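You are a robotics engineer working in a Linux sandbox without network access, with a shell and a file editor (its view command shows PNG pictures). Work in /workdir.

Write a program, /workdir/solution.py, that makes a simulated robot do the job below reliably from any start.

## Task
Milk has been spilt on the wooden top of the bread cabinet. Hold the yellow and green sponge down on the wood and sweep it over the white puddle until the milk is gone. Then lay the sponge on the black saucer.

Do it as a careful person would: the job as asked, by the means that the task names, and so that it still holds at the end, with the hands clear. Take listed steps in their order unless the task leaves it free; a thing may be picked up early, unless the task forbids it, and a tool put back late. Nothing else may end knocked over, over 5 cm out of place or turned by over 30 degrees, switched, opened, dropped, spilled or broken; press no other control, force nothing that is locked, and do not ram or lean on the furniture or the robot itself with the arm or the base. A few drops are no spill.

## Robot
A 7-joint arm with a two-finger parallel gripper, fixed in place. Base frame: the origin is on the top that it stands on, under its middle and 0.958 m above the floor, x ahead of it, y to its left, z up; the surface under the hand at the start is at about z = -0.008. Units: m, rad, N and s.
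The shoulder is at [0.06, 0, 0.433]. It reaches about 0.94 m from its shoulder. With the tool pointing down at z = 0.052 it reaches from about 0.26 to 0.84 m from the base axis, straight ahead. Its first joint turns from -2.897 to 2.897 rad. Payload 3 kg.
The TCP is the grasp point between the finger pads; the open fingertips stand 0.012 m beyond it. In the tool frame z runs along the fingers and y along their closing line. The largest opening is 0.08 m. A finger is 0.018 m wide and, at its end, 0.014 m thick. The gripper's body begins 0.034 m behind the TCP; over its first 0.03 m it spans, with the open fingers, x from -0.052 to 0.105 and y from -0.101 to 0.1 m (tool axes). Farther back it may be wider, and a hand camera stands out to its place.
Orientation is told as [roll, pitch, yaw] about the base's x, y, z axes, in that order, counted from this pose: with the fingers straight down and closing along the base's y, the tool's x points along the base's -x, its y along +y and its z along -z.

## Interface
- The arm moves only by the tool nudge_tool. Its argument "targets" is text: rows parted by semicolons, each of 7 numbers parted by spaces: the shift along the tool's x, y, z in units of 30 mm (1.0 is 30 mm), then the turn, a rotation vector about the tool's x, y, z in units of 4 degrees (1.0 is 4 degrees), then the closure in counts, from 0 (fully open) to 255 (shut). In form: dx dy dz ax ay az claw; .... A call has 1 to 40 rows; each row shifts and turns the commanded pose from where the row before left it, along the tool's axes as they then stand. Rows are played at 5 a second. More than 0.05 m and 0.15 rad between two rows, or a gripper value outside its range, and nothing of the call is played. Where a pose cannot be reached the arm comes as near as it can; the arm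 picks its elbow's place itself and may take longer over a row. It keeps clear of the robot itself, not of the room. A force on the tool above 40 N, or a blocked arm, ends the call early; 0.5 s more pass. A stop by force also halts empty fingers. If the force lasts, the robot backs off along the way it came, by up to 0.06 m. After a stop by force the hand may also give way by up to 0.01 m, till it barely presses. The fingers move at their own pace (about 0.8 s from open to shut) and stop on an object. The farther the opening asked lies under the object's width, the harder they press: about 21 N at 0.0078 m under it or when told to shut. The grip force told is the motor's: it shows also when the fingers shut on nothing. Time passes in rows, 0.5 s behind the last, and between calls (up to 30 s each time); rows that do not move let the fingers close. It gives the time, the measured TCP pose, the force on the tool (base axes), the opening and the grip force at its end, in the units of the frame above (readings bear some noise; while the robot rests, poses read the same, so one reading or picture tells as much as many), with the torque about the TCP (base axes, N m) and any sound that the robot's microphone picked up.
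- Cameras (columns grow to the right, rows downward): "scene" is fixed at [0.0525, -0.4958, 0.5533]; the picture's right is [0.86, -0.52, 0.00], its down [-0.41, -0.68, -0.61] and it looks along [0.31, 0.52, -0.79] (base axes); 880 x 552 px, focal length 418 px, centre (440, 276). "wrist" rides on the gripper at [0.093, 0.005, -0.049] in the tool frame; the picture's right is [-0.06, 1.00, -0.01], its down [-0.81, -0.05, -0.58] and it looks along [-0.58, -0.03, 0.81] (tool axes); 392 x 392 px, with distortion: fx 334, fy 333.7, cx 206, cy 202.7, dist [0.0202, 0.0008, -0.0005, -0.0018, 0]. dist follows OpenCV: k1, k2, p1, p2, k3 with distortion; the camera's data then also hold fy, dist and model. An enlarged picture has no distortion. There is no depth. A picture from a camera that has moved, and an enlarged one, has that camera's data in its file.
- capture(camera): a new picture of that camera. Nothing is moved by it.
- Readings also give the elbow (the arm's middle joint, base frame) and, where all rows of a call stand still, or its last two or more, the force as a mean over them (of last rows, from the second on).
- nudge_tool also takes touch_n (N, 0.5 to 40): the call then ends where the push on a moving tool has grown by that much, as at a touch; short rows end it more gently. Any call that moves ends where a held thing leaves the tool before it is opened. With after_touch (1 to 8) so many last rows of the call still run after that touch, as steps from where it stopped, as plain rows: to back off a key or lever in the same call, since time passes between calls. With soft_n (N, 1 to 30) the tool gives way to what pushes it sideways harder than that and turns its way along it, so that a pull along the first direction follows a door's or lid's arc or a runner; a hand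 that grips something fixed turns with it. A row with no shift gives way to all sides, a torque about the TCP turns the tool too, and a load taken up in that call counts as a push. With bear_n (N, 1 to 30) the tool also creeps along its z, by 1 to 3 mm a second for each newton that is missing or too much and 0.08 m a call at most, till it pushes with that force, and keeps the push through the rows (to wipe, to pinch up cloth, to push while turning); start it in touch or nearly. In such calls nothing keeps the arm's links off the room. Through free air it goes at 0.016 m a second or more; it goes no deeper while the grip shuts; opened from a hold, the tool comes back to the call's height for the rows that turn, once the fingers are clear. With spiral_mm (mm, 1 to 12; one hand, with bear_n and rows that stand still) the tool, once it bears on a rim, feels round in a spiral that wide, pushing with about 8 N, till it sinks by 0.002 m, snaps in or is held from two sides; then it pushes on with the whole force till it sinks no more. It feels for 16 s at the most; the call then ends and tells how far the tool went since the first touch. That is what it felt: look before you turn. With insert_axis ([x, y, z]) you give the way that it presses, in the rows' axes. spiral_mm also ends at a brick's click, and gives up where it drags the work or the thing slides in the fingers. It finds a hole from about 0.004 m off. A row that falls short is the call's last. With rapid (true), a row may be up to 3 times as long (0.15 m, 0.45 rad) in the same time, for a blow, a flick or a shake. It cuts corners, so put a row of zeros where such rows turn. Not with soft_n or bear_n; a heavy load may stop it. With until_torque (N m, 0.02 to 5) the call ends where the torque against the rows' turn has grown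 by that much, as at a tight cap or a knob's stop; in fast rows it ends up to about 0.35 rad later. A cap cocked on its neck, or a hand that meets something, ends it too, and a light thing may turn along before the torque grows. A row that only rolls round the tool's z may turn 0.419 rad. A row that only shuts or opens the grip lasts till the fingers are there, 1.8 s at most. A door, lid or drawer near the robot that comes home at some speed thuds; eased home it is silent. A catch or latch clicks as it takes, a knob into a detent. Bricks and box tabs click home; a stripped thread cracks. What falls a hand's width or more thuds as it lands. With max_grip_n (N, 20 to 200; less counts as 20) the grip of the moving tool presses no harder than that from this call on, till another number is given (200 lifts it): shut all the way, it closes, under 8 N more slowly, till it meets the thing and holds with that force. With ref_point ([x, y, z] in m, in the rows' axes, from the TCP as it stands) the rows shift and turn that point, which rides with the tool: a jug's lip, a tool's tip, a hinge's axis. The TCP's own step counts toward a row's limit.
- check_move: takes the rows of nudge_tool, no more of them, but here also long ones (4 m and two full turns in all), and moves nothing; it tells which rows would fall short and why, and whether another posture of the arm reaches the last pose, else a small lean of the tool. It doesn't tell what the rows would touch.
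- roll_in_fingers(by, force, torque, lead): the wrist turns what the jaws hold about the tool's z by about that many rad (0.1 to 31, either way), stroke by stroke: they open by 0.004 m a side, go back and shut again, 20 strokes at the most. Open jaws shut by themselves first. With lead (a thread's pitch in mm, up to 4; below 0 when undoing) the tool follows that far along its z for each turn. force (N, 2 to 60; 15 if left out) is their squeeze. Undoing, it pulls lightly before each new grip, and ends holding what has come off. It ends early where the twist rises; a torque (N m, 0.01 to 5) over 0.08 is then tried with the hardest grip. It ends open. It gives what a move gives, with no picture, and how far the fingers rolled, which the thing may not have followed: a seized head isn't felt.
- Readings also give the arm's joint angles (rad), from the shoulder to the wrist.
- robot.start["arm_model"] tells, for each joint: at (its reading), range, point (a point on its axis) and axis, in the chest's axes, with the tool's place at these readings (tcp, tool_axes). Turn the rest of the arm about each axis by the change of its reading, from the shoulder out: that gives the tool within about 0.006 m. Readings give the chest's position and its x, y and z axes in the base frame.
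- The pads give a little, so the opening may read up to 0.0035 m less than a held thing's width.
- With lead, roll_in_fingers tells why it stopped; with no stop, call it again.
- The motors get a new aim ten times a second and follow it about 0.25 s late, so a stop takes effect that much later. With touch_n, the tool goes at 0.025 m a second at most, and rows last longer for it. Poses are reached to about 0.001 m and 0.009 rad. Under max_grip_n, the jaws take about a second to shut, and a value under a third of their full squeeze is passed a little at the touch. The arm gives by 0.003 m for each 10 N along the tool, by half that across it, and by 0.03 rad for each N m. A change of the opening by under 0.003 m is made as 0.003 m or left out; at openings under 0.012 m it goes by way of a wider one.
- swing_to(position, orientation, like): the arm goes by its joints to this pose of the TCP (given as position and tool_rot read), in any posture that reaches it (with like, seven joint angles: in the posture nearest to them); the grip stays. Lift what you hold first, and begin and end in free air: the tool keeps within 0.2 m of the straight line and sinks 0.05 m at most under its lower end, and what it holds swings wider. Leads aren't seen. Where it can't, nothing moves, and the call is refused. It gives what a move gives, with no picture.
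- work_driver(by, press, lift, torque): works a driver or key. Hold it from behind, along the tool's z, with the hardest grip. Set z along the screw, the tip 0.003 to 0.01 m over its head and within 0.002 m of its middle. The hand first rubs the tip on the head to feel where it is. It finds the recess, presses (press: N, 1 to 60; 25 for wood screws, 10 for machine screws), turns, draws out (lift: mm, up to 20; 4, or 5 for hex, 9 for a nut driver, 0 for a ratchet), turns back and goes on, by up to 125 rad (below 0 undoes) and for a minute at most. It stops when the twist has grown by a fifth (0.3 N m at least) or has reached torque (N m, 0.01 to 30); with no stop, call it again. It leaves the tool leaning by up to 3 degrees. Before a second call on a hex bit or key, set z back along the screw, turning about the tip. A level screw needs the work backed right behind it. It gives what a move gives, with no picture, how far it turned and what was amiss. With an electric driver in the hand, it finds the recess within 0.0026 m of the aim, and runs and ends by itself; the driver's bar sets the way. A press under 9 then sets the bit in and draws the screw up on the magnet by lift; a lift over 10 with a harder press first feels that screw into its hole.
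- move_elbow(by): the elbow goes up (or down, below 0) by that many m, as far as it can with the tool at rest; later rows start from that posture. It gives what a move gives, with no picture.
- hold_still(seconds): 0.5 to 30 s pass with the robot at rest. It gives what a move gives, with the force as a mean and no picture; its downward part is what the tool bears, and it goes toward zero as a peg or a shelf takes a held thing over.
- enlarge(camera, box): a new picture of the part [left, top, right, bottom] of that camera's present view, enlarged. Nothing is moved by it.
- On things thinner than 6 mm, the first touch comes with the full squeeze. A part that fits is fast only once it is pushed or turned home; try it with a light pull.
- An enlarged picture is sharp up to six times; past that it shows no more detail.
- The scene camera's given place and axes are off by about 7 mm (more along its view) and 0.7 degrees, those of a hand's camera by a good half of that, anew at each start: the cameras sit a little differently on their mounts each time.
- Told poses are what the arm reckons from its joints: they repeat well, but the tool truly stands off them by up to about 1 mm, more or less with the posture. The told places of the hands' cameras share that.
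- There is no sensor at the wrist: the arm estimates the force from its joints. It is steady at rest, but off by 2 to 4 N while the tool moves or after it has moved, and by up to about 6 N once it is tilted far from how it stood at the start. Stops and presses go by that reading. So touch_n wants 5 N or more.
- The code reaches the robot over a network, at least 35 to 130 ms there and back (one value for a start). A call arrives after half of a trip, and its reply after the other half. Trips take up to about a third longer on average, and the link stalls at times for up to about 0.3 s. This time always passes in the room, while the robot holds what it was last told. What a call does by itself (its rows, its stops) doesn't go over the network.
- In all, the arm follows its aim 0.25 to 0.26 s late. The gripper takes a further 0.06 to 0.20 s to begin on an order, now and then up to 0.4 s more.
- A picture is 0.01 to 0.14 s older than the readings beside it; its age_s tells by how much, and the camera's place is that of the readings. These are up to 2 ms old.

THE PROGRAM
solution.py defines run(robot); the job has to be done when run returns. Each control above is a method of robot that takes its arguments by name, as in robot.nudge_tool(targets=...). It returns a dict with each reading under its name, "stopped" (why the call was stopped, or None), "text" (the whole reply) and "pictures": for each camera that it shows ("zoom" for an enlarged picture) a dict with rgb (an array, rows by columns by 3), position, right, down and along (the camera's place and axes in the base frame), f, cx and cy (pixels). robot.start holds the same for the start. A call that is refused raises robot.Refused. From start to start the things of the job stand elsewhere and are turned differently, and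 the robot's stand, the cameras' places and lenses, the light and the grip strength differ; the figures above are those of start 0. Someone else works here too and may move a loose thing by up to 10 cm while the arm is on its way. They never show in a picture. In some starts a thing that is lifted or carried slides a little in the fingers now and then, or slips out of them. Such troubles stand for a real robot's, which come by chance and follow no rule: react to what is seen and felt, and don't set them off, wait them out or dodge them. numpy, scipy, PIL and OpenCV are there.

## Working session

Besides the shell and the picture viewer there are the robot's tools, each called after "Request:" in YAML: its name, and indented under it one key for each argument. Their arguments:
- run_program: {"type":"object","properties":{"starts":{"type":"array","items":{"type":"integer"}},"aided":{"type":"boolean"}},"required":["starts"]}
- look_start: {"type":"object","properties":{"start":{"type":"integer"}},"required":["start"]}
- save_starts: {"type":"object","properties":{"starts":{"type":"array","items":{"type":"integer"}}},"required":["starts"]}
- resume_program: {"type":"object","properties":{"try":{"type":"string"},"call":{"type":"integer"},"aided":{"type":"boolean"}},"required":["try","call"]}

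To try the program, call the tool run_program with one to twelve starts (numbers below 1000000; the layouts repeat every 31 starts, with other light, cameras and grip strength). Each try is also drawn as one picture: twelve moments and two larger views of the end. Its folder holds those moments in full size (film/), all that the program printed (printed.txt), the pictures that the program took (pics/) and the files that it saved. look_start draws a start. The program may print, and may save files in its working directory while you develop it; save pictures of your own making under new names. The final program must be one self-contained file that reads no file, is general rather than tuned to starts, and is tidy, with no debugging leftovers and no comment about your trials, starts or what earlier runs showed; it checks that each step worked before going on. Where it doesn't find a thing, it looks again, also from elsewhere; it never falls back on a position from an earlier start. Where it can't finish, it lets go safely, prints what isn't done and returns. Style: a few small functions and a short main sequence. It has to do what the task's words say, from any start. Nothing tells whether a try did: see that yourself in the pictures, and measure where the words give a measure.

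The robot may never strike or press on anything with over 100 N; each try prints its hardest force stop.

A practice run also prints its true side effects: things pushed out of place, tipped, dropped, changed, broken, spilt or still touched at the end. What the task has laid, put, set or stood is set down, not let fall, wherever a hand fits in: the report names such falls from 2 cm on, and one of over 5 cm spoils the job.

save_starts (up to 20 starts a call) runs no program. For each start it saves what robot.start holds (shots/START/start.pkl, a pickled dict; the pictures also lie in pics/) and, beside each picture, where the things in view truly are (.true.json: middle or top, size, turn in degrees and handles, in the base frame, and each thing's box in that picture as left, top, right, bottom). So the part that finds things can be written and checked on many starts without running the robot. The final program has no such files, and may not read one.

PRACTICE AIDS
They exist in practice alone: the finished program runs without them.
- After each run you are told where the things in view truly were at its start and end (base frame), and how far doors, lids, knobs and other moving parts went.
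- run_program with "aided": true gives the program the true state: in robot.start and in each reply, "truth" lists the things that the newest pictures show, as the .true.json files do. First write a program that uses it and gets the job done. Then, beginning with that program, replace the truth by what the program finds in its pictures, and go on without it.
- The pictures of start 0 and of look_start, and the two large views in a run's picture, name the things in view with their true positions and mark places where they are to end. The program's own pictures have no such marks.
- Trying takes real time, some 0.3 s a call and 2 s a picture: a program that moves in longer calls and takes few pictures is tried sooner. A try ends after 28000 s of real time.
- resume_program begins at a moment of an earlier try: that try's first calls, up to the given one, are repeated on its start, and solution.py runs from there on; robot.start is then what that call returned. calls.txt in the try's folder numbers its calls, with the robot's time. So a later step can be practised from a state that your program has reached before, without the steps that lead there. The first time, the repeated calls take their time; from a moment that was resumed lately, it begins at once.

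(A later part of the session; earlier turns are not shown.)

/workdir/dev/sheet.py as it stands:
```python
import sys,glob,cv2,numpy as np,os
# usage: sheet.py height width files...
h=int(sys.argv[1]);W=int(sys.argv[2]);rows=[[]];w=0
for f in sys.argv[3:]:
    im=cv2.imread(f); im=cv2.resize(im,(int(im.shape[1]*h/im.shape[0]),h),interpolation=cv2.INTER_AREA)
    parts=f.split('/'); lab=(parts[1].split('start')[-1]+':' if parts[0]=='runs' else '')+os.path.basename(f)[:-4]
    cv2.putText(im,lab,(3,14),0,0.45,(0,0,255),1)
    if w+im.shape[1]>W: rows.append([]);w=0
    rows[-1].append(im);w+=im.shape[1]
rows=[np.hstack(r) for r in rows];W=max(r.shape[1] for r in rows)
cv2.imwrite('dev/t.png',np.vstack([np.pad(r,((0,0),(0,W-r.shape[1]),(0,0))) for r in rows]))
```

```bash
cd /workdir && cat runs/031_start79/log.txt | cut -c1-220
```

```text
   route [-1.243  0.494  0.208  1.243  0.001] [-1.18   0.332  0.245  1.383  0.   ] firm 0.140 0.024 0.024 loose 1.000 True
  t8 5 {'touch_n': 12} [-1.181  0.332  0.244  1.384 -0.   ] F [-0.6, -1.3, 0.3] g 0.08 0.1 q [-1.2 -0.3 -0.   2.9 -0.   0.5 -1.4]  []
   wall [0.72  0.694] 0.39623803231828264 1
locate puddle [ 0.306 -0.29 ] -> [ 0.308 -0.274] 
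clutter 0 inf
   route [-1.181  0.332  0.244  1.384 -0.   ] [-0.364  0.327  0.258  1.468  0.059] firm 0.024 0.024 0.034 loose 1.000 True
  t12 9 {} [-0.363  0.327  0.258  1.469  0.062] F [-2.7, 0.5, -2.6] g 0.08 0.0 q [-0.6 -0.3  0.3  2.9  0.1  0.6 -1.6]  []
   wall [0.723 0.691] 0.42139994255877733 2
   route [-0.363  0.327  0.258  1.469  0.062] [0.287 0.261 0.171 1.55  0.346] firm 0.035 0.014 0.014 loose 1.000 True
  t15 8 {} [0.288 0.261 0.171 1.552 0.346] F [0.5, -0.3, 0.1] g 0.08 0.2 q [-0.3 -0.   0.6  2.9  0.   0.6 -1.6]  []
   wall [0.723 0.691] 0.42139994255877733 3
locate saucer [0.23 0.14] -> [0.232 0.144] [0.862 0.232 0.144 0.897 0.98  0.704]
   route [0.288 0.261 0.171 1.552 0.346] [0.291 0.314 0.197 0.661 0.071] firm 0.014 0.014 0.022 loose 1.000 True
  t18 9 {} [0.29  0.315 0.198 0.655 0.067] F [-1.5, 0.9, -0.5] g 0.08 0.1 q [-0.3 -0.1  0.7  2.9  0.2  0.4 -0.8]  []
   wall [0.723 0.691] 0.42911092087557806 4
measured 0.42139994255877733 0.42911092087557806 0.01157253377603617
   route [0.29  0.315 0.198 0.655 0.067] [-1.838  0.241  0.108  0.729  0.376] firm 0.022 0.022 0.035 loose 1.000 True
  t23 19 {} [-1.832  0.242  0.107  0.728  0.376] F [0.4, -0.3, 0.2] g 0.08 0.1 q [-1.5  0.3 -0.2  2.9  0.3  0.4 -0.9]  []
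   wall [0.723 0.691] 0.42911092087557806 4
locate sponge [ 0.011 -0.222] -> [ 0.01  -0.213  1.922  0.06 ] 
   no approach 54 0
   route [-1.832  0.242  0.107  0.728  0.376] [-1.711  0.254  0.07  -1.079  0.1  ] firm 0.037 0.019 0.019 loose 1.000 True
   straighten t26 [-1.832  0.259  0.     2.902  0.     0.356 -0.728] [-1.792, 0.262, -0.03, 2.901, 0.033, 0.354, -0.754] None
  t28 9 {} [-1.771  0.248  0.089 -0.161  0.242] F [-1.3, 0.1, 1.8] g 0.08 0.1 q [-1.6  0.3 -0.   2.9  0.4  0.1 -0.1]  []
   straighten t30 [-1.771  0.345  0.     2.938  0.     0.101  0.161] [-1.756, 0.346, -0.003, 2.937, 0.038, 0.101, 0.131] None
  t32 9 {} [-1.711  0.255  0.07  -1.086  0.099] F [-0.9, 2.3, 0.7] g 0.08 0.1 q [-1.8  0.5  0.2  2.9  0.4 -0.2  0.7]  []
drag [-1.711  0.254  0.045 -1.079  0.1  ] [-1.645  0.301  0.045 -1.145  0.1  ]
  gap 0.036 0.036 0.0 [-0.5, 2.0, 1.0]
  t40 20 {'touch_n': 12} [-1.709  0.256  0.024 -1.087  0.109] F [-1.0, -0.2, 8.4] g 0.0364 0.5 q [-1.8  0.7  0.2  2.8  0.4 -0.3  0.7] stopped in row 19: the force on the tool changed by as much as was asked; the commande
  gap 0.008 0.0092 11.1 [-1.1, 2.3, 8.3]
  t45 8 {} [-1.643  0.301  0.042 -1.145  0.103] F [-0.8, 1.5, 0.7] g 0.0088 11.0 q [-1.7  0.6  0.1  2.8  0.5 -0.1  0.8]  []
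  t46 1 {} [-1.644  0.302  0.034 -1.145  0.103] F [-0.7, 1.4, 2.6] g 0.0088 10.8 q [-1.7  0.6  0.1  2.7  0.5 -0.1  0.8]  []
  gap 0.036 0.0356 0.1 [-0.5, 1.1, 3.1]
  t50 3 {} [-1.644  0.301  0.075 -1.145  0.101] F [-0.6, 1.4, -2.3] g 0.0356 0.1 q [-1.6  0.5  0.1  2.8  0.5 -0.   0.8]  []
  gap 0.08 0.0796 0.1 [-0.7, 1.3, -2.3]
   route [-1.644  0.301  0.075 -1.145  0.102] [-1.592  0.274  0.105 -1.273  0.16 ] firm 0.055 0.026 0.026 loose 1.000 True
   straighten t54 [-1.644  0.449  0.     2.845  0.    -0.051  1.145] [-1.646, 0.45, 0.009, 2.845, 0.03, -0.051, 1.121] None
  t55 2 {} [-1.591  0.274  0.106 -1.273  0.155] F [-0.9, 1.2, -0.2] g 0.0796 0.0 q [-1.6  0.3 -0.   2.9  0.1  0.1  1.2]  []
   wall [0.723 0.691] 0.42911092087557806 4
locate sponge [ 0.023 -0.262] -> [ 0.032 -0.262  1.975  0.06 ] 
   route [-1.591  0.274  0.106 -1.273  0.155] [-1.687  0.258  0.06   0.521  0.06 ] firm 0.024 0.022 0.023 loose 1.000 True
  t58 8 {} [-1.64   0.267  0.083 -0.395  0.113] F [-2.0, 0.6, 1.8] g 0.0796 0.1 q [-1.6  0.4 -0.1  2.9 -0.3 -0.1  0.6]  []
   straighten t59 [-1.64   0.401  0.     2.944  0.    -0.091  0.395] [-1.628, 0.401, -0.014, 2.944, -0.023, -0.091, 0.419] None
  t61 9 {} [-1.688  0.258  0.06   0.525  0.058] F [1.1, -0.3, 0.4] g 0.0796 0.0 q [-1.5  0.6 -0.2  2.9 -0.4 -0.3 -0.2]  []
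hover [ 0.023 -0.256  1.968  0.06 ]
   route [-1.688  0.258  0.06   0.525  0.058] [-1.728  0.254  0.06   0.554  0.06 ] firm 0.023 0.015 0.020 loose 1.000 True
   straighten t63 [-1.688  0.542  0.     2.943  0.    -0.285 -0.525] [-1.662, 0.545, -0.037, 2.943, -0.059, -0.286, -0.473] None
  t64 1 {} [-1.729  0.254  0.061  0.555  0.058] F [1.6, -2.2, 0.0] g 0.0796 0.0 q [-1.7  0.5 -0.1  3.  -0.1 -0.3 -0.5]  []
hover [ 0.022 -0.256  1.971  0.06 ]
  t66 7 {'touch_n': 9} [-1.726  0.254  0.034  0.555  0.06 ] F [-1.2, 1.4, 2.0] g 0.0796 0.0 q [-1.7  0.7 -0.   2.9 -0.1 -0.4 -0.5]  []
  t72 41 {'touch_n': 9} [-1.724  0.254  0.008  0.551  0.055] F [-1.2, 0.2, 2.1] g 0.0796 0.4 q [-1.7  0.8 -0.   2.8 -0.1 -0.4 -0.5] stopped in row 25: the force on the tool changed by as much as was asked; the commanded 
touch 0.0078 [-0.03, -0.19, 0.02]
  t73 1 {} [-1.723  0.255  0.019  0.549  0.056] F [-1.4, -1.1, -1.6] g 0.0796 0.0 q [-1.7  0.7 -0.   2.9 -0.1 -0.4 -0.5]  []
  gap 0.034 0.0352 9.2 [0.0, -1.0, 1.2]
  t77 3 {} [-1.723  0.254  0.051  0.549  0.061] F [-0.2, 0.5, -1.9] g 0.0356 7.8 q [-1.7  0.6 -0.1  2.9 -0.1 -0.3 -0.5] stopped in row 3: the held thing left the tool; the commanded pose is now the measured one []
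   held 0.004680210374440691
overhang 0.004680210374440691 -0.09223060870990918
   route [-1.723  0.254  0.051  0.549  0.061] [-0.973  0.367  0.056  0.101  0.   ] firm 0.018 0.018 0.087 loose 1.000 True
  t80 11 {} [-0.971  0.367  0.056  0.1    0.002] F [-1.1, -0.1, 0.4] g 0.0356 7.5 q [-1.   0.6  0.   2.7  0.1 -0.1 -0.2]  []
wipe [-0.973  0.367  0.019  0.101  0.   ] [0.052 1.   ]
  t81 2 {} [-0.973  0.368  0.03   0.102  0.002] F [0.0, -0.1, 2.0] g 0.0356 7.7 q [-1.   0.7  0.   2.6  0.1 -0.2 -0.2]  []
  t84 16 {'touch_n': 5} [-0.971  0.368  0.017  0.102  0.001] F [-0.4, 1.1, 4.5] g 0.036 8.9 q [-1.   0.7  0.   2.6  0.1 -0.2 -0.2] stopped in row 10: the force on the tool changed by as much as was asked; the commanded p
  t88 17 {'bear_n': 5} [-0.971  0.367  0.015  0.095  0.   ] F [5.0, 4.4, 5.0] g 0.036 8.7 q [-1.   0.7  0.   2.6  0.1 -0.2 -0.2]  []
  t92 18 {'bear_n': 5} [-0.977  0.356  0.015  0.104 -0.002] F [2.6, 2.7, 5.2] g 0.036 8.8 q [-1.   0.7  0.   2.6  0.1 -0.2 -0.2]  []
  t96 19 {'bear_n': 5} [-0.971  0.379  0.015  0.099 -0.004] F [5.4, 3.4, 5.9] g 0.036 8.7 q [-1.   0.7  0.   2.6  0.1 -0.2 -0.2]  []
  t100 18 {'bear_n': 5} [-0.971  0.367  0.016  0.1    0.005] F [3.5, 1.7, 6.2] g 0.036 9.1 q [-1.   0.7  0.   2.6  0.1 -0.2 -0.2]  []
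  t105 18 {'bear_n': 5} [-0.977  0.356  0.016  0.103  0.   ] F [3.7, 3.7, 3.9] g 0.036 9.2 q [-1.   0.7  0.   2.6  0.1 -0.2 -0.2]  []
  t109 19 {'bear_n': 5} [-0.973  0.379  0.016  0.099  0.   ] F [2.3, 3.3, 5.4] g 0.036 8.6 q [-1.   0.7  0.   2.6  0.1 -0.2 -0.2]  []
  t110 3 {} [-0.974  0.379  0.054  0.1    0.   ] F [-0.4, -1.2, -0.6] g 0.0356 7.8 q [-1.   0.6  0.   2.6  0.1 -0.1 -0.2]  []
   route [-0.974  0.379  0.054  0.1    0.   ] [-0.825  0.387  0.194  0.042  0.   ] firm 0.087 0.080 0.080 loose 1.000 True
  t112 7 {} [-0.825  0.387  0.194  0.045 -0.002] F [-0.4, -0.9, -0.7] g 0.0356 7.7 q [-0.8  0.1 -0.1  2.8  0.   0.3 -0.1]  []
   held 0.004275052314767776
   wall [0.723 0.691] 0.42911092087557806 4
doubtful 0
   route [-0.825  0.387  0.194  0.045 -0.002] [0.788 0.274 0.216 0.325 0.213] firm 0.080 0.011 0.012 loose 1.000 True
  t119 25 {} [0.786 0.275 0.216 0.324 0.207] F [0.0, -1.3, -0.4] g 0.0356 7.8 q [ 0.3 -0.3  0.6  3.   0.3  0.6 -0.5]  []
   held 0.004795349260345881
   wall [0.723 0.691] 0.42911092087557806 4
locate saucer [0.232 0.144] -> [0.226 0.154] [0.751 0.226 0.154 0.831 0.951 0.999]
   route [0.786 0.275 0.216 0.324 0.207] [0.728 0.228 0.126 1.89  0.35 ] firm 0.011 0.010 0.011 loose 1.000 True
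   straighten t121 [ 0.786 -0.233  0.     2.98   0.     0.602 -0.324] [0.773, -0.234, 0.012, 2.979, 0.012, 0.606, -0.335] None
  t125 13 {} [0.733 0.218 0.104 1.101 0.423] F [1.0, 2.2, -1.5] g 0.0356 8.2 q [ 0.6  0.3  0.1  2.9 -0.2  0.4 -1. ]  []
  t128 11 {} [0.73  0.228 0.126 1.888 0.348] F [-0.2, 0.4, -1.1] g 0.0356 7.4 q [ 0.4  0.2  0.3  3.  -0.2  0.4 -1.8]  []
   held 0.0047749495529513936
over [0.226 0.152] 0.8354662965601417
  t131 13 {'touch_n': 9} [0.729 0.228 0.061 1.894 0.348] F [-2.0, 0.8, 1.0] g 0.0356 7.7 q [ 0.6  0.5  0.   2.9 -0.4  0.2 -1.6]  []
  t136 25 {'touch_n': 5} [0.73  0.228 0.029 1.893 0.348] F [-1.4, 1.9, 2.3] g 0.0356 8.4 q [ 0.6  0.6 -0.   2.8 -0.4  0.1 -1.6] stopped in row 20: the force on the tool changed by as much as was asked; the commanded pose
  gap 0.067 0.0664 0.1 [-2.3, -0.2, 5.3]
  t139 1 {} [0.73  0.228 0.035 1.892 0.348] F [-1.2, 1.4, -2.7] g 0.0672 0.3 q [ 0.6  0.6 -0.   2.8 -0.4  0.1 -1.6]  []
  gap 0.08 0.08 0.1 [-1.1, 1.5, -2.4]
  t143 3 {} [0.73  0.227 0.071 1.892 0.348] F [1.3, 0.8, 0.0] g 0.08 0.0 q [ 0.5  0.4  0.1  2.9 -0.4  0.2 -1.6]  []
   route [0.73  0.227 0.071 1.892 0.348] [0.521 0.253 0.125 1.863 0.269] firm 0.027 0.015 0.015 loose 1.000 True
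   straighten t145 [ 0.73   0.416  0.     2.907  0.     0.166 -1.892] [0.717, 0.417, 0.005, 2.906, -0.026, 0.168, -1.871] None
  t146 3 {} [0.518 0.253 0.125 1.865 0.268] F [0.6, 1.7, -0.4] g 0.08 0.1 q [ 0.6  0.2 -0.   3.   0.   0.3 -1.9]  []
   wall [0.723 0.691] 0.42911092087557806 4
locate saucer [0.226 0.154] -> [0.232 0.154] [0.778 0.232 0.154 0.884 0.938 0.599]
laid [0.218 0.156 2.625 0.06 ] [0.232 0.154]
   route [0.518 0.253 0.125 1.865 0.268] [0.518 0.253 0.156 1.865 0.268] firm 0.015 0.010 0.010 loose 1.000 True
  t148 1 {} [0.521 0.253 0.156 1.861 0.269] F [0.1, 1.0, -0.7] g 0.08 0.1 q [ 0.6  0.  -0.   3.  -0.   0.4 -1.8]  []
Done: the milk is gone and the sponge lies on the saucer.
```

```bash
cd /workdir && grep -v "route\|wall" runs/031_start109/log.txt | cut -c1-230
```

```text
  t4 12 {} [-1.697  0.402  0.248  0.723 -0.   ] F [-0.1, -2.1, -0.9] g 0.0802 0.0 q [-1.2 -0.1 -0.5  2.7 -0.1  0.5 -0.7]  []
locate puddle [ 0.057 -0.504] -> [ 0.063 -0.503] 
clutter 49 0.3029555325125678
  t7 13 {} [-0.63   0.263  0.188  0.978  0.354] F [-1.2, -0.3, -0.9] g 0.0802 0.0 q [-0.6 -0.1 -0.   2.9 -0.   0.7 -1. ]  []
locate saucer [ 0.29  -0.118] -> [ 0.304 -0.114] [ 0.865  0.304 -0.114  0.865  1.     1.   ]
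  t10 9 {} [-1.793  0.225  0.103  1.28   0.489] F [-0.3, 1.3, -0.7] g 0.0802 0.1 q [-1.3  0.3 -0.3  2.9  0.3  0.5 -1.5]  []
locate sponge [ 0.025 -0.191] -> [ 0.038 -0.194  3.02   0.06 ] 
   no approach 54 0
   straighten t14 [-1.793  0.287  0.     2.872  0.     0.471 -1.28 ] [-1.768, 0.286, -0.019, 2.875, 0.037, 0.466, -1.309] None
  t17 9 {} [-1.636  0.213  0.087  2.086  0.454] F [1.6, 0.8, 0.8] g 0.0802 0.1 q [-1.8  0.3  0.1  2.9 -0.2  0.4 -1.9]  []
  t19 9 {} [-1.475  0.2    0.071  2.924  0.394] F [-1.5, 0.2, -1.6] g 0.0802 0.1 q [-1.8  0.4  0.1  2.9 -0.6  0.2 -2.5]  []
drag [-1.475  0.2    0.045  2.924  0.4  ] [-1.579  0.276  0.045  3.028  0.4  ]
  gap 0.036 0.0365 0.1 [-0.6, -0.2, -1.0]
  t26 21 {'touch_n': 12} [-1.481  0.201  0.03   2.923  0.397] F [1.2, 2.3, 7.9] g 0.0365 0.2 q [-1.6  0.6 -0.   2.8 -0.7  0.1 -2.4] stopped in row 17: the force on the tool changed by as much as was asked; the commanded pose now l
  gap 0.008 0.0084 5.9 [-1.1, 2.2, 7.8]
  t30 11 {} [-1.481  0.203  0.047  2.929  0.402] F [0.6, 2.3, 0.3] g 0.0072 3.8 q [-1.7  0.5  0.1  2.9 -0.6  0.2 -2.5] stopped in row 3: the held thing left the tool; the commanded pose is now the measured one []
  t31 1 {} [-1.48   0.203  0.04   2.929  0.403] F [-0.5, 1.3, 1.4] g 0.0072 3.3 q [-1.7  0.6  0.   2.8 -0.7  0.2 -2.5]  []
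  gap 0.036 0.0365 0.0 [-0.8, 0.8, 2.2]
  t35 3 {} [-1.482  0.203  0.075  2.929  0.398] F [0.8, 0.7, -2.0] g 0.0365 0.0 q [-1.8  0.4  0.1  2.9 -0.6  0.2 -2.5]  []
  gap 0.08 0.0798 0.0 [1.3, 0.8, -1.9]
   straighten t39 [-1.482  0.396  0.     2.947  0.     0.198 -2.928] [-1.494, 0.394, -0.002, 2.95, -0.061, 0.195, -2.876] None
  t41 5 {} [-1.779  0.293  0.105  2.935  0.037] F [1.0, -0.4, -2.0] g 0.0798 0.0 q [-1.8  0.3 -0.   2.9 -0.  -0.1 -2.9]  []
locate sponge [ 0.017 -0.271] -> [ 0.032 -0.192  3.006  0.06 ] 
  t42 3 {} [-1.802  0.24   0.102  3.08   0.32 ] F [1.3, 0.6, 0.3] g 0.0798 0.1 q [-1.8  0.3  0.   2.9 -0.   0.3 -3.1]  []
locate sponge [ 0.032 -0.192] -> [ 0.032 -0.189  3.007  0.06 ] 
   no approach 54 0
  t46 3 {} [-1.511  0.195  0.069  2.944  0.403] F [0.5, 0.7, -0.6] g 0.0798 0.2 q [-1.6  0.4  0.   3.  -0.1  0.2 -2.9]  []
drag [-1.506  0.195  0.045  2.943  0.4  ] [-1.598  0.272  0.045  3.035  0.4  ]
  gap 0.036 0.0357 0.0 [0.4, 0.6, -0.6]
  t53 20 {'touch_n': 12} [-1.513  0.196  0.029  2.941  0.405] F [0.4, -0.2, 7.9] g 0.0361 0.3 q [-1.5  0.6 -0.   2.9 -0.1  0.1 -2.8] stopped in row 17: the force on the tool changed by as much as was asked; the commanded pose now 
  gap 0.008 0.0091 5.8 [-2.6, 0.4, 6.5]
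  t58 11 {} [-1.575  0.25   0.05   3.008  0.403] F [0.0, 0.8, 0.3] g 0.008 2.2 q [-1.7  0.5  0.   2.8 -0.1  0.3 -2.9] stopped in row 9: the held thing left the tool; the commanded pose is now the measured one []
  t59 1 {} [-1.574  0.25   0.043  3.008  0.403] F [0.9, 1.7, -0.8] g 0.008 2.0 q [-1.6  0.5  0.   2.8 -0.2  0.2 -2.9]  []
  gap 0.036 0.0357 0.1 [1.4, -0.1, -0.8]
  t63 3 {} [-1.576  0.25   0.074  3.01   0.404] F [0.1, 0.6, -1.1] g 0.0357 0.1 q [-1.7  0.4  0.1  2.8 -0.1  0.3 -2.9]  []
  gap 0.08 0.0798 0.0 [0.0, 0.7, -0.9]
  t67 4 {} [-1.814  0.293  0.108  2.894  0.142] F [0.5, 1.3, -1.1] g 0.0798 0.0 q [-1.8  0.3  0.   2.9 -0.   0.1 -2.9]  []
locate sponge [ 0.012 -0.266] -> [ 0.011 -0.242  2.923  0.06 ] 
  t70 6 {} [-1.802  0.271  0.084  2.245  0.104] F [-0.8, -1.5, -0.2] g 0.0798 0.1 q [-1.8  0.4  0.1  2.9  0.2 -0.1 -2.4]  []
  t72 7 {} [-1.795  0.247  0.061  1.577  0.057] F [-0.1, 0.5, -0.3] g 0.0798 0.0 q [-2.   0.6  0.3  2.9  0.5 -0.3 -2. ]  []
hover [ 0.011 -0.245  2.907  0.06 ]
  t74 7 {'touch_n': 9} [-1.796  0.247  0.033  1.583  0.056] F [0.5, 1.5, 0.4] g 0.0798 0.1 q [-2.   0.7  0.3  2.9  0.5 -0.4 -2. ]  []
  t79 41 {'touch_n': 9} [-1.795  0.248  0.013  1.58   0.047] F [0.7, -0.7, -0.2] g 0.0798 0.1 q [-2.   0.8  0.3  2.8  0.5 -0.5 -2. ] stopped in row 20: the force on the tool changed by as much as was asked; the commanded pose now 
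touch 0.0135 [0.07, 0.0, 0.25]
  t79 1 {} [-1.799  0.247  0.024  1.583  0.058] F [-0.3, 0.7, -0.8] g 0.0798 0.1 q [-2.   0.8  0.3  2.9  0.5 -0.4 -2. ]  []
  gap 0.034 0.0357 7.9 [1.0, 0.6, 3.1]
  t83 3 {} [-1.796  0.247  0.061  1.581  0.058] F [0.0, 0.3, -1.5] g 0.0353 7.5 q [-2.   0.6  0.3  2.9  0.5 -0.3 -2. ]  []
   held 0.0018410184345701713
overhang 0.0018410184345701713 -0.07709889114312504
   straighten t86 [-1.796  0.545  0.     2.969  0.    -0.315 -1.581] [-1.782, 0.545, -0.023, 2.969, -0.037, -0.314, -1.552] None
  t88 10 {} [-1.734  0.373  0.071  0.858  0.029] F [-0.1, 0.4, -0.8] g 0.0353 7.2 q [-1.7  0.5  0.   2.7  0.3 -0.  -1.1]  []
   straighten t89 [-1.734  0.512  0.     2.676  0.    -0.017 -0.858] [-1.737, 0.511, 0.014, 2.676, 0.065, -0.019, -0.915] None
  t92 10 {} [-1.668  0.506  0.061  0.099  0.005] F [0.4, 1.1, -0.9] g 0.0353 8.0 q [-1.5  0.7 -0.1  2.3  0.3  0.2 -0.3]  []
wipe [-1.669  0.505  0.025  0.098  0.   ] [0.052 0.068]
  t93 2 {} [-1.669  0.505  0.036  0.093  0.004] F [1.1, -1.2, -0.3] g 0.0353 7.3 q [-1.6  0.7 -0.1  2.2  0.3  0.2 -0.3]  []
  t96 16 {'touch_n': 5} [-1.67   0.506  0.025  0.094  0.002] F [1.1, 1.8, 2.8] g 0.0357 8.1 q [-1.6  0.8 -0.1  2.2  0.3  0.2 -0.3] stopped in row 9: the force on the tool changed by as much as was asked; the commanded pose now lie
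  t100 17 {'bear_n': 5} [-1.665  0.505  0.021  0.099 -0.002] F [4.7, -0.2, 6.6] g 0.0357 9.0 q [-1.6  0.8 -0.1  2.2  0.3  0.1 -0.3]  []
  t104 18 {'bear_n': 5} [-1.674  0.492  0.022  0.101 -0.002] F [5.0, -0.2, 5.1] g 0.0357 8.9 q [-1.6  0.8 -0.   2.2  0.3  0.1 -0.3]  []
  t108 19 {'bear_n': 5} [-1.665  0.517  0.022  0.092 -0.002] F [4.6, -0.5, 4.4] g 0.0357 8.7 q [-1.5  0.8 -0.1  2.2  0.3  0.2 -0.3]  []
  t112 18 {'bear_n': 5} [-1.67   0.505  0.021  0.103  0.002] F [3.3, -0.6, 6.2] g 0.0357 8.7 q [-1.6  0.8 -0.1  2.2  0.3  0.2 -0.3]  []
  t116 18 {'bear_n': 5} [-1.673  0.492  0.022  0.102 -0.   ] F [5.1, 0.2, 3.6] g 0.0357 8.4 q [-1.6  0.8 -0.1  2.2  0.3  0.1 -0.3]  []
  t121 19 {'bear_n': 5} [-1.665  0.518  0.022  0.096 -0.002] F [5.0, 0.4, 5.2] g 0.0357 9.0 q [-1.5  0.8 -0.1  2.2  0.3  0.2 -0.3]  []
  t122 3 {} [-1.668  0.516  0.059  0.097  0.002] F [1.4, 0.8, -2.1] g 0.0353 8.1 q [-1.5  0.7 -0.1  2.2  0.3  0.2 -0.3]  []
   straighten t124 [-1.668  0.694  0.     2.232  0.     0.218 -0.097] [-1.635, 0.695, -0.024, 2.231, 0.042, 0.218, -0.124] None
  t126 7 {} [-1.537  0.517  0.192  0.143  0.001] F [0.2, 1.2, -1.8] g 0.0353 7.5 q [-1.6  0.3  0.   2.3 -0.   0.5 -0.1]  []
   held 0.0015527748157821292
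doubtful 0
  t131 20 {} [-0.415  0.303  0.203  0.186  0.121] F [0.1, 0.5, -1.4] g 0.0353 7.5 q [-0.9 -0.2  0.6  2.9  0.2  0.5 -0.3]  []
   held 0.001244366441324661
locate saucer [ 0.304 -0.114] -> None [ 0.154  0.304 -0.112  0.839  0.428  1.   ]
  t135 13 {} [-0.514  0.277  0.178  1.145  0.223] F [0.4, 0.4, -1.3] g 0.0353 7.9 q [-0.9 -0.1  0.4  3.   0.1  0.5 -1.2]  []
  t138 12 {} [-0.572  0.27   0.191  2.093  0.269] F [-0.9, 0.4, -1.4] g 0.0353 7.2 q [-0.9 -0.1  0.3  3.   0.1  0.6 -2.1]  []
  t141 13 {} [-0.551  0.303  0.233  3.074  0.193] F [-0.1, 0.9, -1.7] g 0.0353 7.4 q [-0.8 -0.2  0.2  2.9  0.1  0.7 -3.1]  []
   held 0.0019897135785821515
locate saucer [ 0.304 -0.114] -> [ 0.306 -0.11 ] [ 0.855  0.306 -0.11   0.867  0.993  0.988]
  t143 5 {} [-0.419  0.271  0.131  3.037  0.203] F [-0.2, -0.9, -2.2] g 0.0353 7.2 q [-0.7  0.2  0.2  2.9 -0.2  0.2 -2.9]  []
   held 0.00202474993702427
over [ 0.292 -0.092] 0.5968576982864009
moved
  t146 7 {} [-0.524  0.295  0.258  2.882  0.132] F [0.1, 0.3, -1.9] g 0.0353 7.0 q [-0.8 -0.4  0.3  3.   0.2  0.7 -3. ]  []
   held 0.001410001857227422
locate saucer [ 0.306 -0.11 ] -> [ 0.306 -0.11 ] [ 0.853  0.306 -0.11   0.889  0.98   1.   ]
  t149 6 {} [-0.419  0.271  0.132  3.039  0.21 ] F [0.7, 0.9, -0.4] g 0.0353 7.1 q [-0.8  0.2  0.3  2.9 -0.2  0.3 -2.9]  []
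   held 0.0017923675482971052
over [ 0.286 -0.092] 0.5915762813577482
moved
  t151 5 {} [-0.641  0.298  0.226  2.885  0.243] F [0.7, 0.8, -0.1] g 0.0353 7.1 q [-0.9 -0.2  0.3  2.9  0.1  0.7 -3. ]  []
   held 0.0021563965016302075
locate saucer [ 0.306 -0.11 ] -> [ 0.306 -0.112] [ 0.859  0.306 -0.112  0.869  0.994  0.887]
  t153 5 {} [-0.427  0.273  0.131  3.049  0.212] F [1.1, 0.1, -0.8] g 0.0353 7.6 q [-0.8  0.2  0.3  2.9 -0.3  0.3 -2.8]  []
   held 0.0017881085884668343
over [ 0.29  -0.102] 0.689492206800232
moved
  t156 13 {'touch_n': 9} [-0.428  0.272  0.067  3.05   0.205] F [1.4, 0.1, 0.8] g 0.0353 7.5 q [-0.6  0.5 -0.   2.8 -0.5  0.1 -2.7]  []
  t161 25 {'touch_n': 5} [-0.429  0.273  0.034  3.049  0.203] F [-0.8, 1.3, 2.6] g 0.0357 8.4 q [-0.5  0.6 -0.1  2.8 -0.5 -0.  -2.6] stopped in row 21: the force on the tool changed by as much as was asked; the commanded pose now 
  gap 0.067 0.0669 0.1 [-1.1, -0.8, -0.2]
  t165 1 {} [-0.429  0.273  0.041  3.047  0.21 ] F [0.9, -0.3, -1.5] g 0.0669 0.1 q [-0.5  0.6 -0.1  2.8 -0.5 -0.  -2.6]  []
  gap 0.08 0.0798 0.2 [0.8, -0.5, -1.5]
  t168 3 {} [-0.43   0.272  0.077  3.05   0.208] F [-1.0, 0.3, -1.2] g 0.0798 0.0 q [-0.6  0.4  0.1  2.8 -0.5  0.1 -2.7]  []
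   straighten t170 [-0.43   0.412  0.     2.873  0.     0.065 -3.05 ] [-0.449, 0.414, 0.014, 2.873, 0.003, 0.063, -3.06] None
  t171 3 {} [-0.515  0.31   0.143  2.992  0.   ] F [0.4, 0.9, -1.7] g 0.0798 0.1 q [-0.5  0.2 -0.   3.   0.   0.  -3. ]  []
locate saucer [ 0.306 -0.112] -> [ 0.306 -0.112] [ 0.883  0.306 -0.112  0.883  1.     0.822]
laid [ 0.301 -0.107  2.594  0.06 ] [ 0.306 -0.112]
  t173 3 {} [-0.716  0.359  0.202  2.992  0.002] F [-0.7, 1.0, -0.1] g 0.0798 0.0 q [-0.6 -0.  -0.1  2.9  0.   0.3 -3. ]  []
Done: the milk is gone and the sponge lies on the saucer.
```

```bash
cd /workdir && grep -v "route\|wall" runs/031_start110/log.txt | cut -c1-230 | tail -60; ls runs/031_start110/pics runs/031_start109/pics
```

```text
  gap 0.034 0.0354 8.3 [-1.2, -0.5, 3.0]
  t66 3 {} [-1.718  0.251  0.055  0.5    0.055] F [-0.5, 0.6, 0.4] g 0.035 8.5 q [-1.7  0.6 -0.1  2.9 -0.1 -0.3 -0.4]  []
   held 0.003755199136332883
overhang 0.003755199136332883 -0.18984606756605987
  t69 11 {} [-0.984  0.363  0.056  0.11   0.005] F [1.6, 0.7, 1.5] g 0.035 8.1 q [-1.   0.6  0.   2.7  0.1 -0.1 -0.2]  []
wipe [-0.984  0.363  0.019  0.112  0.   ] [0.052 0.068]
  t70 2 {} [-0.985  0.364  0.031  0.111  0.004] F [-0.1, 1.2, 1.7] g 0.035 8.3 q [-1.   0.7  0.   2.6  0.1 -0.2 -0.2]  []
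  t72 16 {'touch_n': 5} [-0.983  0.364  0.019  0.109 -0.004] F [-0.2, -0.4, 5.7] g 0.0354 8.7 q [-1.   0.7  0.   2.6  0.1 -0.2 -0.2] stopped in row 9: the force on the tool changed by as much as was asked; the commanded pose now l
  t76 17 {'bear_n': 5} [-0.982  0.363  0.018  0.113  0.005] F [1.9, 3.2, 4.1] g 0.0354 8.8 q [-1.   0.7  0.   2.6  0.1 -0.2 -0.2]  []
  t80 18 {'bear_n': 5} [-0.988  0.351  0.019  0.119  0.004] F [1.5, 2.3, 3.5] g 0.0354 8.4 q [-1.   0.7  0.   2.7  0.1 -0.2 -0.2]  []
  t85 19 {'bear_n': 5} [-0.983  0.375  0.019  0.105 -0.004] F [1.3, 0.3, 5.6] g 0.0354 8.6 q [-1.   0.7  0.   2.6  0.1 -0.2 -0.2]  []
  t89 18 {'bear_n': 5} [-0.984  0.363  0.019  0.115 -0.003] F [2.2, 2.2, 6.1] g 0.0354 8.6 q [-1.   0.7  0.   2.6  0.1 -0.2 -0.2]  []
  t93 18 {'bear_n': 5} [-0.99   0.352  0.02   0.112 -0.001] F [-0.6, 0.4, 2.7] g 0.0354 8.7 q [-1.   0.7  0.   2.7  0.1 -0.2 -0.2]  []
  t98 19 {'bear_n': 5} [-0.979  0.375  0.019  0.112  0.007] F [2.4, 0.6, 4.1] g 0.0354 8.8 q [-1.   0.7  0.   2.6  0.1 -0.2 -0.2]  []
  t99 3 {} [-0.98   0.374  0.055  0.111  0.003] F [0.8, -0.6, 1.4] g 0.035 8.1 q [-1.   0.6  0.   2.7  0.1 -0.1 -0.2]  []
  t101 6 {} [-0.779  0.374  0.179  0.093  0.001] F [-0.7, 0.9, 1.4] g 0.035 7.7 q [-0.7  0.1 -0.   2.8 -0.   0.2 -0.1]  []
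   held 0.0035039532120517414
doubtful 43
  t104 12 {} [-0.831  0.396  0.168 -0.718  0.191] F [-1.3, 0.5, 3.1] g 0.035 7.7 q [-0.6  0.2 -0.2  2.6  0.1  0.5  0.7]  []
  t107 12 {} [-0.89   0.418  0.158 -1.565  0.393] F [0.5, 0.7, 2.4] g 0.035 8.2 q [-0.6  0.4 -0.3  2.4  0.2  0.8  1.4]  []
   held 0.003934146475393335
doubtful 43
  t109 7 {} [-0.813  0.348  0.288 -1.625 -0.004] F [-0.2, 0.4, 0.4] g 0.035 7.6 q [-0.5 -0.4 -0.3  2.9 -0.2  0.6  1.8]  []
   held 0.0038441107703131375
doubtful 0
  t114 21 {} [-0.231  0.304  0.273 -0.57   0.146] F [-0.2, -1.6, 2.1] g 0.035 7.9 q [-0.  -0.4 -0.3  2.9 -0.1  0.8  0.7]  []
  t119 21 {} [ 0.915  0.278  0.236 -0.457  0.175] F [0.9, -0.1, 1.0] g 0.035 8.0 q [ 0.8 -0.3  0.2  3.   0.1  0.7  0.4]  []
   held 0.0037087821442659263
locate saucer [0.23 0.14] -> [0.216 0.15 ] [0.656 0.216 0.15  0.689 0.976 0.906]
  t123 13 {} [1.035 0.255 0.21  0.37  0.331] F [0.2, 0.3, 3.6] g 0.035 8.4 q [ 0.9 -0.2  0.1  3.   0.   0.7 -0.4]  []
  t126 12 {} [1.004 0.228 0.178 1.239 0.428] F [0.4, 0.3, 2.8] g 0.035 7.8 q [ 1.  -0.1  0.1  3.   0.   0.7 -1.2]  []
  t129 12 {} [0.754 0.218 0.126 2.127 0.422] F [-0.6, -0.4, 2.7] g 0.035 7.8 q [ 0.8  0.2 -0.   3.   0.   0.4 -2.1]  []
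   held 0.004291576177692588
over None 0.15540319278341877
moved
  t132 9 {} [0.663 0.261 0.215 2.745 0.252] F [-0.2, 0.6, 1.9] g 0.035 7.9 q [ 0.8 -0.2 -0.1  3.  -0.   0.7 -2.7]  []
   held 0.003350260927996236
locate saucer [0.216 0.15 ] -> [0.234 0.156] [0.649 0.234 0.156 0.736 0.939 0.955]
  t134 4 {} [0.723 0.237 0.125 2.684 0.349] F [0.5, 0.9, 3.2] g 0.035 7.8 q [ 0.8  0.2 -0.1  3.   0.   0.4 -2.7]  []
   held 0.0038033888588495865
over None 0.14213768787402276
moved
  t137 6 {} [0.626 0.27  0.227 2.429 0.262] F [-0.5, 0.0, 1.7] g 0.035 8.2 q [ 0.7 -0.3 -0.1  3.  -0.1  0.7 -2.4]  []
   held 0.004053802432115998
locate saucer [0.234 0.156] -> [0.234 0.152] [0.592 0.234 0.152 0.733 0.898 0.961]
  t139 5 {} [0.707 0.235 0.124 2.432 0.35 ] F [-0.2, 0.0, 2.2] g 0.035 7.8 q [ 0.8  0.2 -0.1  3.   0.1  0.4 -2.5]  []
   held 0.003873526472168133
over None 0.24289692730128248
moved
  t143 13 {'touch_n': 9} [0.705 0.235 0.061 2.434 0.35 ] F [0.7, 0.8, 2.1] g 0.035 8.3 q [ 0.8  0.5 -0.   2.9  0.2  0.2 -2.5]  []
  t147 25 {'touch_n': 5} [0.705 0.234 0.03  2.435 0.349] F [-0.5, -1.1, 6.9] g 0.0354 8.3 q [ 0.7  0.6  0.   2.8  0.1  0.1 -2.5] stopped in row 19: the force on the tool changed by as much as was asked; the commanded pose now lies
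  gap 0.067 0.0674 0.4 [0.9, -1.6, 3.6]
  t150 1 {} [0.707 0.234 0.037 2.439 0.354] F [0.1, -1.0, 2.0] g 0.0674 0.2 q [ 0.8  0.6 -0.   2.8  0.1  0.1 -2.5]  []
  gap 0.08 0.08 0.0 [0.8, -1.3, 1.9]
  t154 3 {} [0.704 0.234 0.07  2.432 0.354] F [-0.3, -0.3, 2.9] g 0.08 0.0 q [ 0.8  0.4 -0.   2.9  0.1  0.2 -2.5]  []
  t157 8 {} [0.499 0.255 0.125 1.827 0.247] F [0.5, -1.3, 2.3] g 0.08 0.0 q [ 0.8  0.2 -0.2  3.   0.2  0.3 -2. ]  []
locate saucer [0.234 0.152] -> [0.232 0.146] [0.847 0.232 0.146 0.847 1.    0.641]
laid [0.227 0.144 0.127 0.06 ] [0.232 0.146]
  t158 1 {} [0.502 0.254 0.156 1.825 0.249] F [0.0, 1.0, 2.4] g 0.08 0.1 q [ 0.9  0.  -0.3  3.   0.   0.4 -1.8]  []
Done: the milk is gone and the sponge lies on the saucer.
runs/031_start109/pics:
000_scene.json
000_scene.png
000_wrist.json
000_wrist.png
003_wrist.json
003_wrist.png
007_wrist.json
007_wrist.png
010_wrist.json
010_wrist.png
024_wrist.json
024_wrist.png
036_wrist.json
036_wrist.png
039_wrist.json
039_wrist.png
051_wrist.json
051_wrist.png
061_wrist.json
061_wrist.png
066_wrist.json
066_wrist.png
074_wrist.json
074_wrist.png
098_wrist.json
098_wrist.png
102_wrist.json
102_wrist.png
108_wrist.json
108_wrist.png
111_wrist.json
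111_wrist.png
115_wrist.json
115_wrist.png
118_wrist.json
118_wrist.png
121_wrist.json
121_wrist.png
124_wrist.json
124_wrist.png
138_wrist.json
138_wrist.png

runs/031_start110/pics:
000_scene.json
000_scene.png
000_wrist.json
000_wrist.png
003_wrist.json
003_wrist.png
007_wrist.json
007_wrist.png
010_wrist.json
010_wrist.png
014_wrist.json
014_wrist.png
029_wrist.json
029_wrist.png
041_wrist.json
041_wrist.png
047_wrist.json
047_wrist.png
052_wrist.json
052_wrist.png
060_wrist.json
060_wrist.png
079_wrist.json
079_wrist.png
084_wrist.json
084_wrist.png
087_wrist.json
087_wrist.png
093_wrist.json
093_wrist.png
099_wrist.json
099_wrist.png
102_wrist.json
102_wrist.png
106_wrist.json
106_wrist.png
109_wrist.json
109_wrist.png
112_wrist.json
112_wrist.png
125_wrist.json
125_wrist.png
```

```bash
cd /workdir && python3 dev/sheet.py 392 1570 runs/031_start109/pics/{098,102,108,111,115,118,121,124}_wrist.png runs/031_start110/pics/{093,099,102,106,109,112,125,079}_wrist.png
```

```text
(no output)
```

View /workdir/dev/t.png

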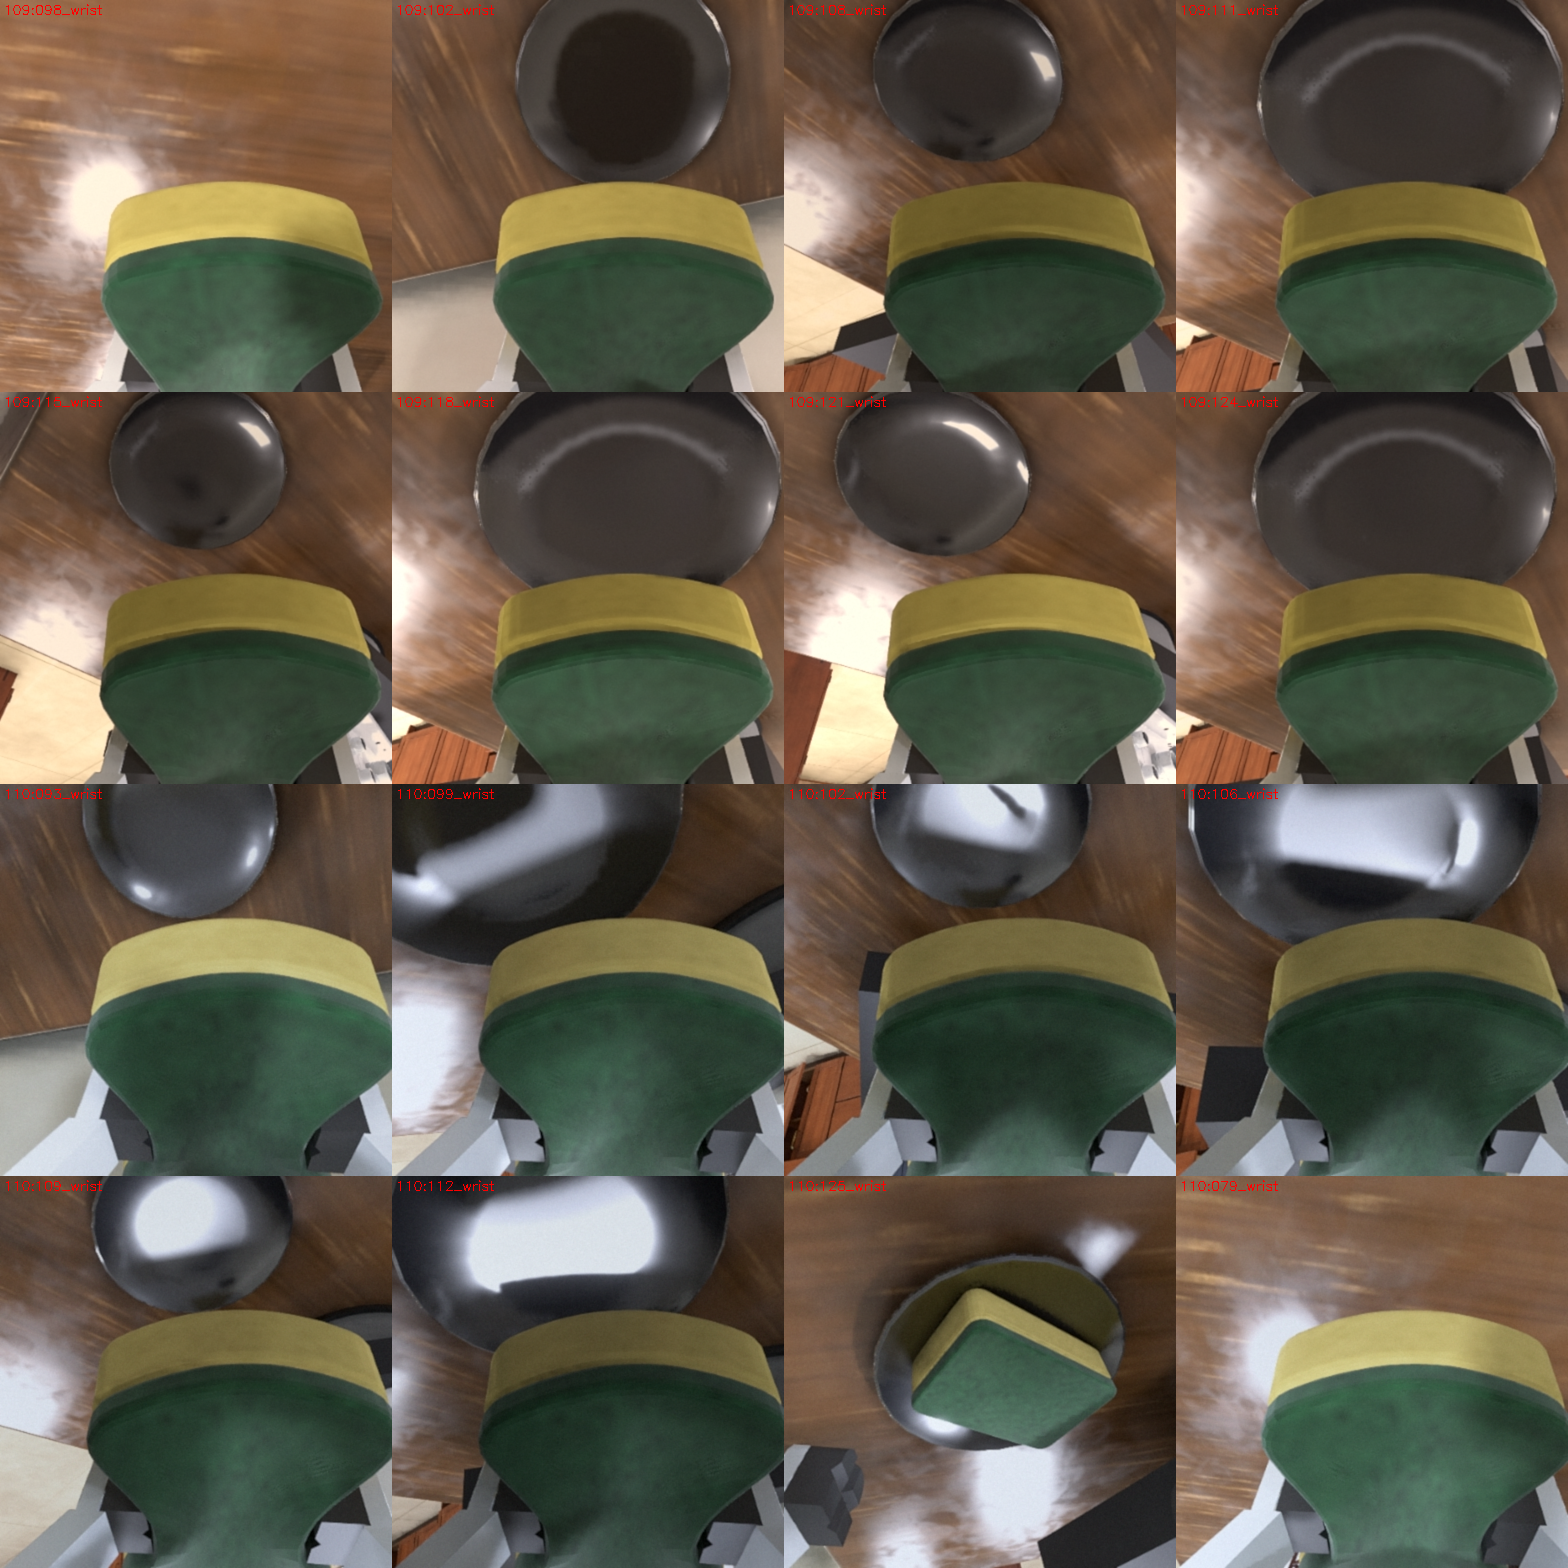

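```bash
cd /workdir && cat dev/tsa.py; cat dev/build.sh; ls runs | sed 's/_.*//' | uniq -c | tr '\n' ' '
```

```text
exec(open('dev/data.py').read())
TR={k:truth(k) for k in range(20)};S=[]
for i,f,a,table in itertools.chain(looks('runs/014*'),shots()):
    if len(a)>3 and np.isfinite(a[3]):
        p=Picture(*a[:3]);o=find_overhang(p,a[1]);tcp,axes=tool_pose(a[1])
        if o is None: print('no face',f);continue
        e=p.axes@(tcp+axes@[0.053-o,0,GRIP_HEIGHT]-p.eye);a=(*a[:3],e[1]/e[2])
    p=Picture(*a);t=np.array(TR[i%31]['saucer']['centre'])
    vis=p.at(p.free,t[:2]+circles([0.072],40),0.015).mean()
    find_saucer(p,table);s,e=DBG['saucer'][0],length(DBG['saucer'][1]-t[:2])
    lim=0.045 if 'scene' in f else 0.025
    if 'runs' in f and vis>0.5: S.append((s,e))
    if (vis>0.45 and s<0.5) or (e>lim and s>0.3): print(f,'vis %.2f score %.2f err %.3f'%(vis,s,e),flush=True)
print(np.percentile(S,[0,10,50,90,100],axis=0))
cd /workdir; (cat dev/p0_head.py; echo "DBG = {}  #DBG"; cat dev/p1_vision.py dev/p2_plan.py dev/p3_task.py; cat <<'F'
import builtins as _b  #DBG
def print(*a):  #DBG
    with open('log.txt', 'a') as f: _b.print(*a, file=f)  #DBG
    if str(a[0]).startswith(('Stopped', 'Not done')): _b.print(*a)  #DBG
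F
) > dev/full.py
if [ "$1" = final ]; then grep -v '#DBG' dev/full.py > solution.py; else cp dev/full.py solution.py; fi
python3 -m py_compile solution.py
      1 002       1 003       1 005       1 006       3 007       6 008       1 009      12 010      12 011      12 014       8 015       8 016      10 017      12 018       1 019       1 020       1 021       1 022       1 023      12 024       1 025       1 026       1 027       1 028       1 029       1 030      12 031 
```

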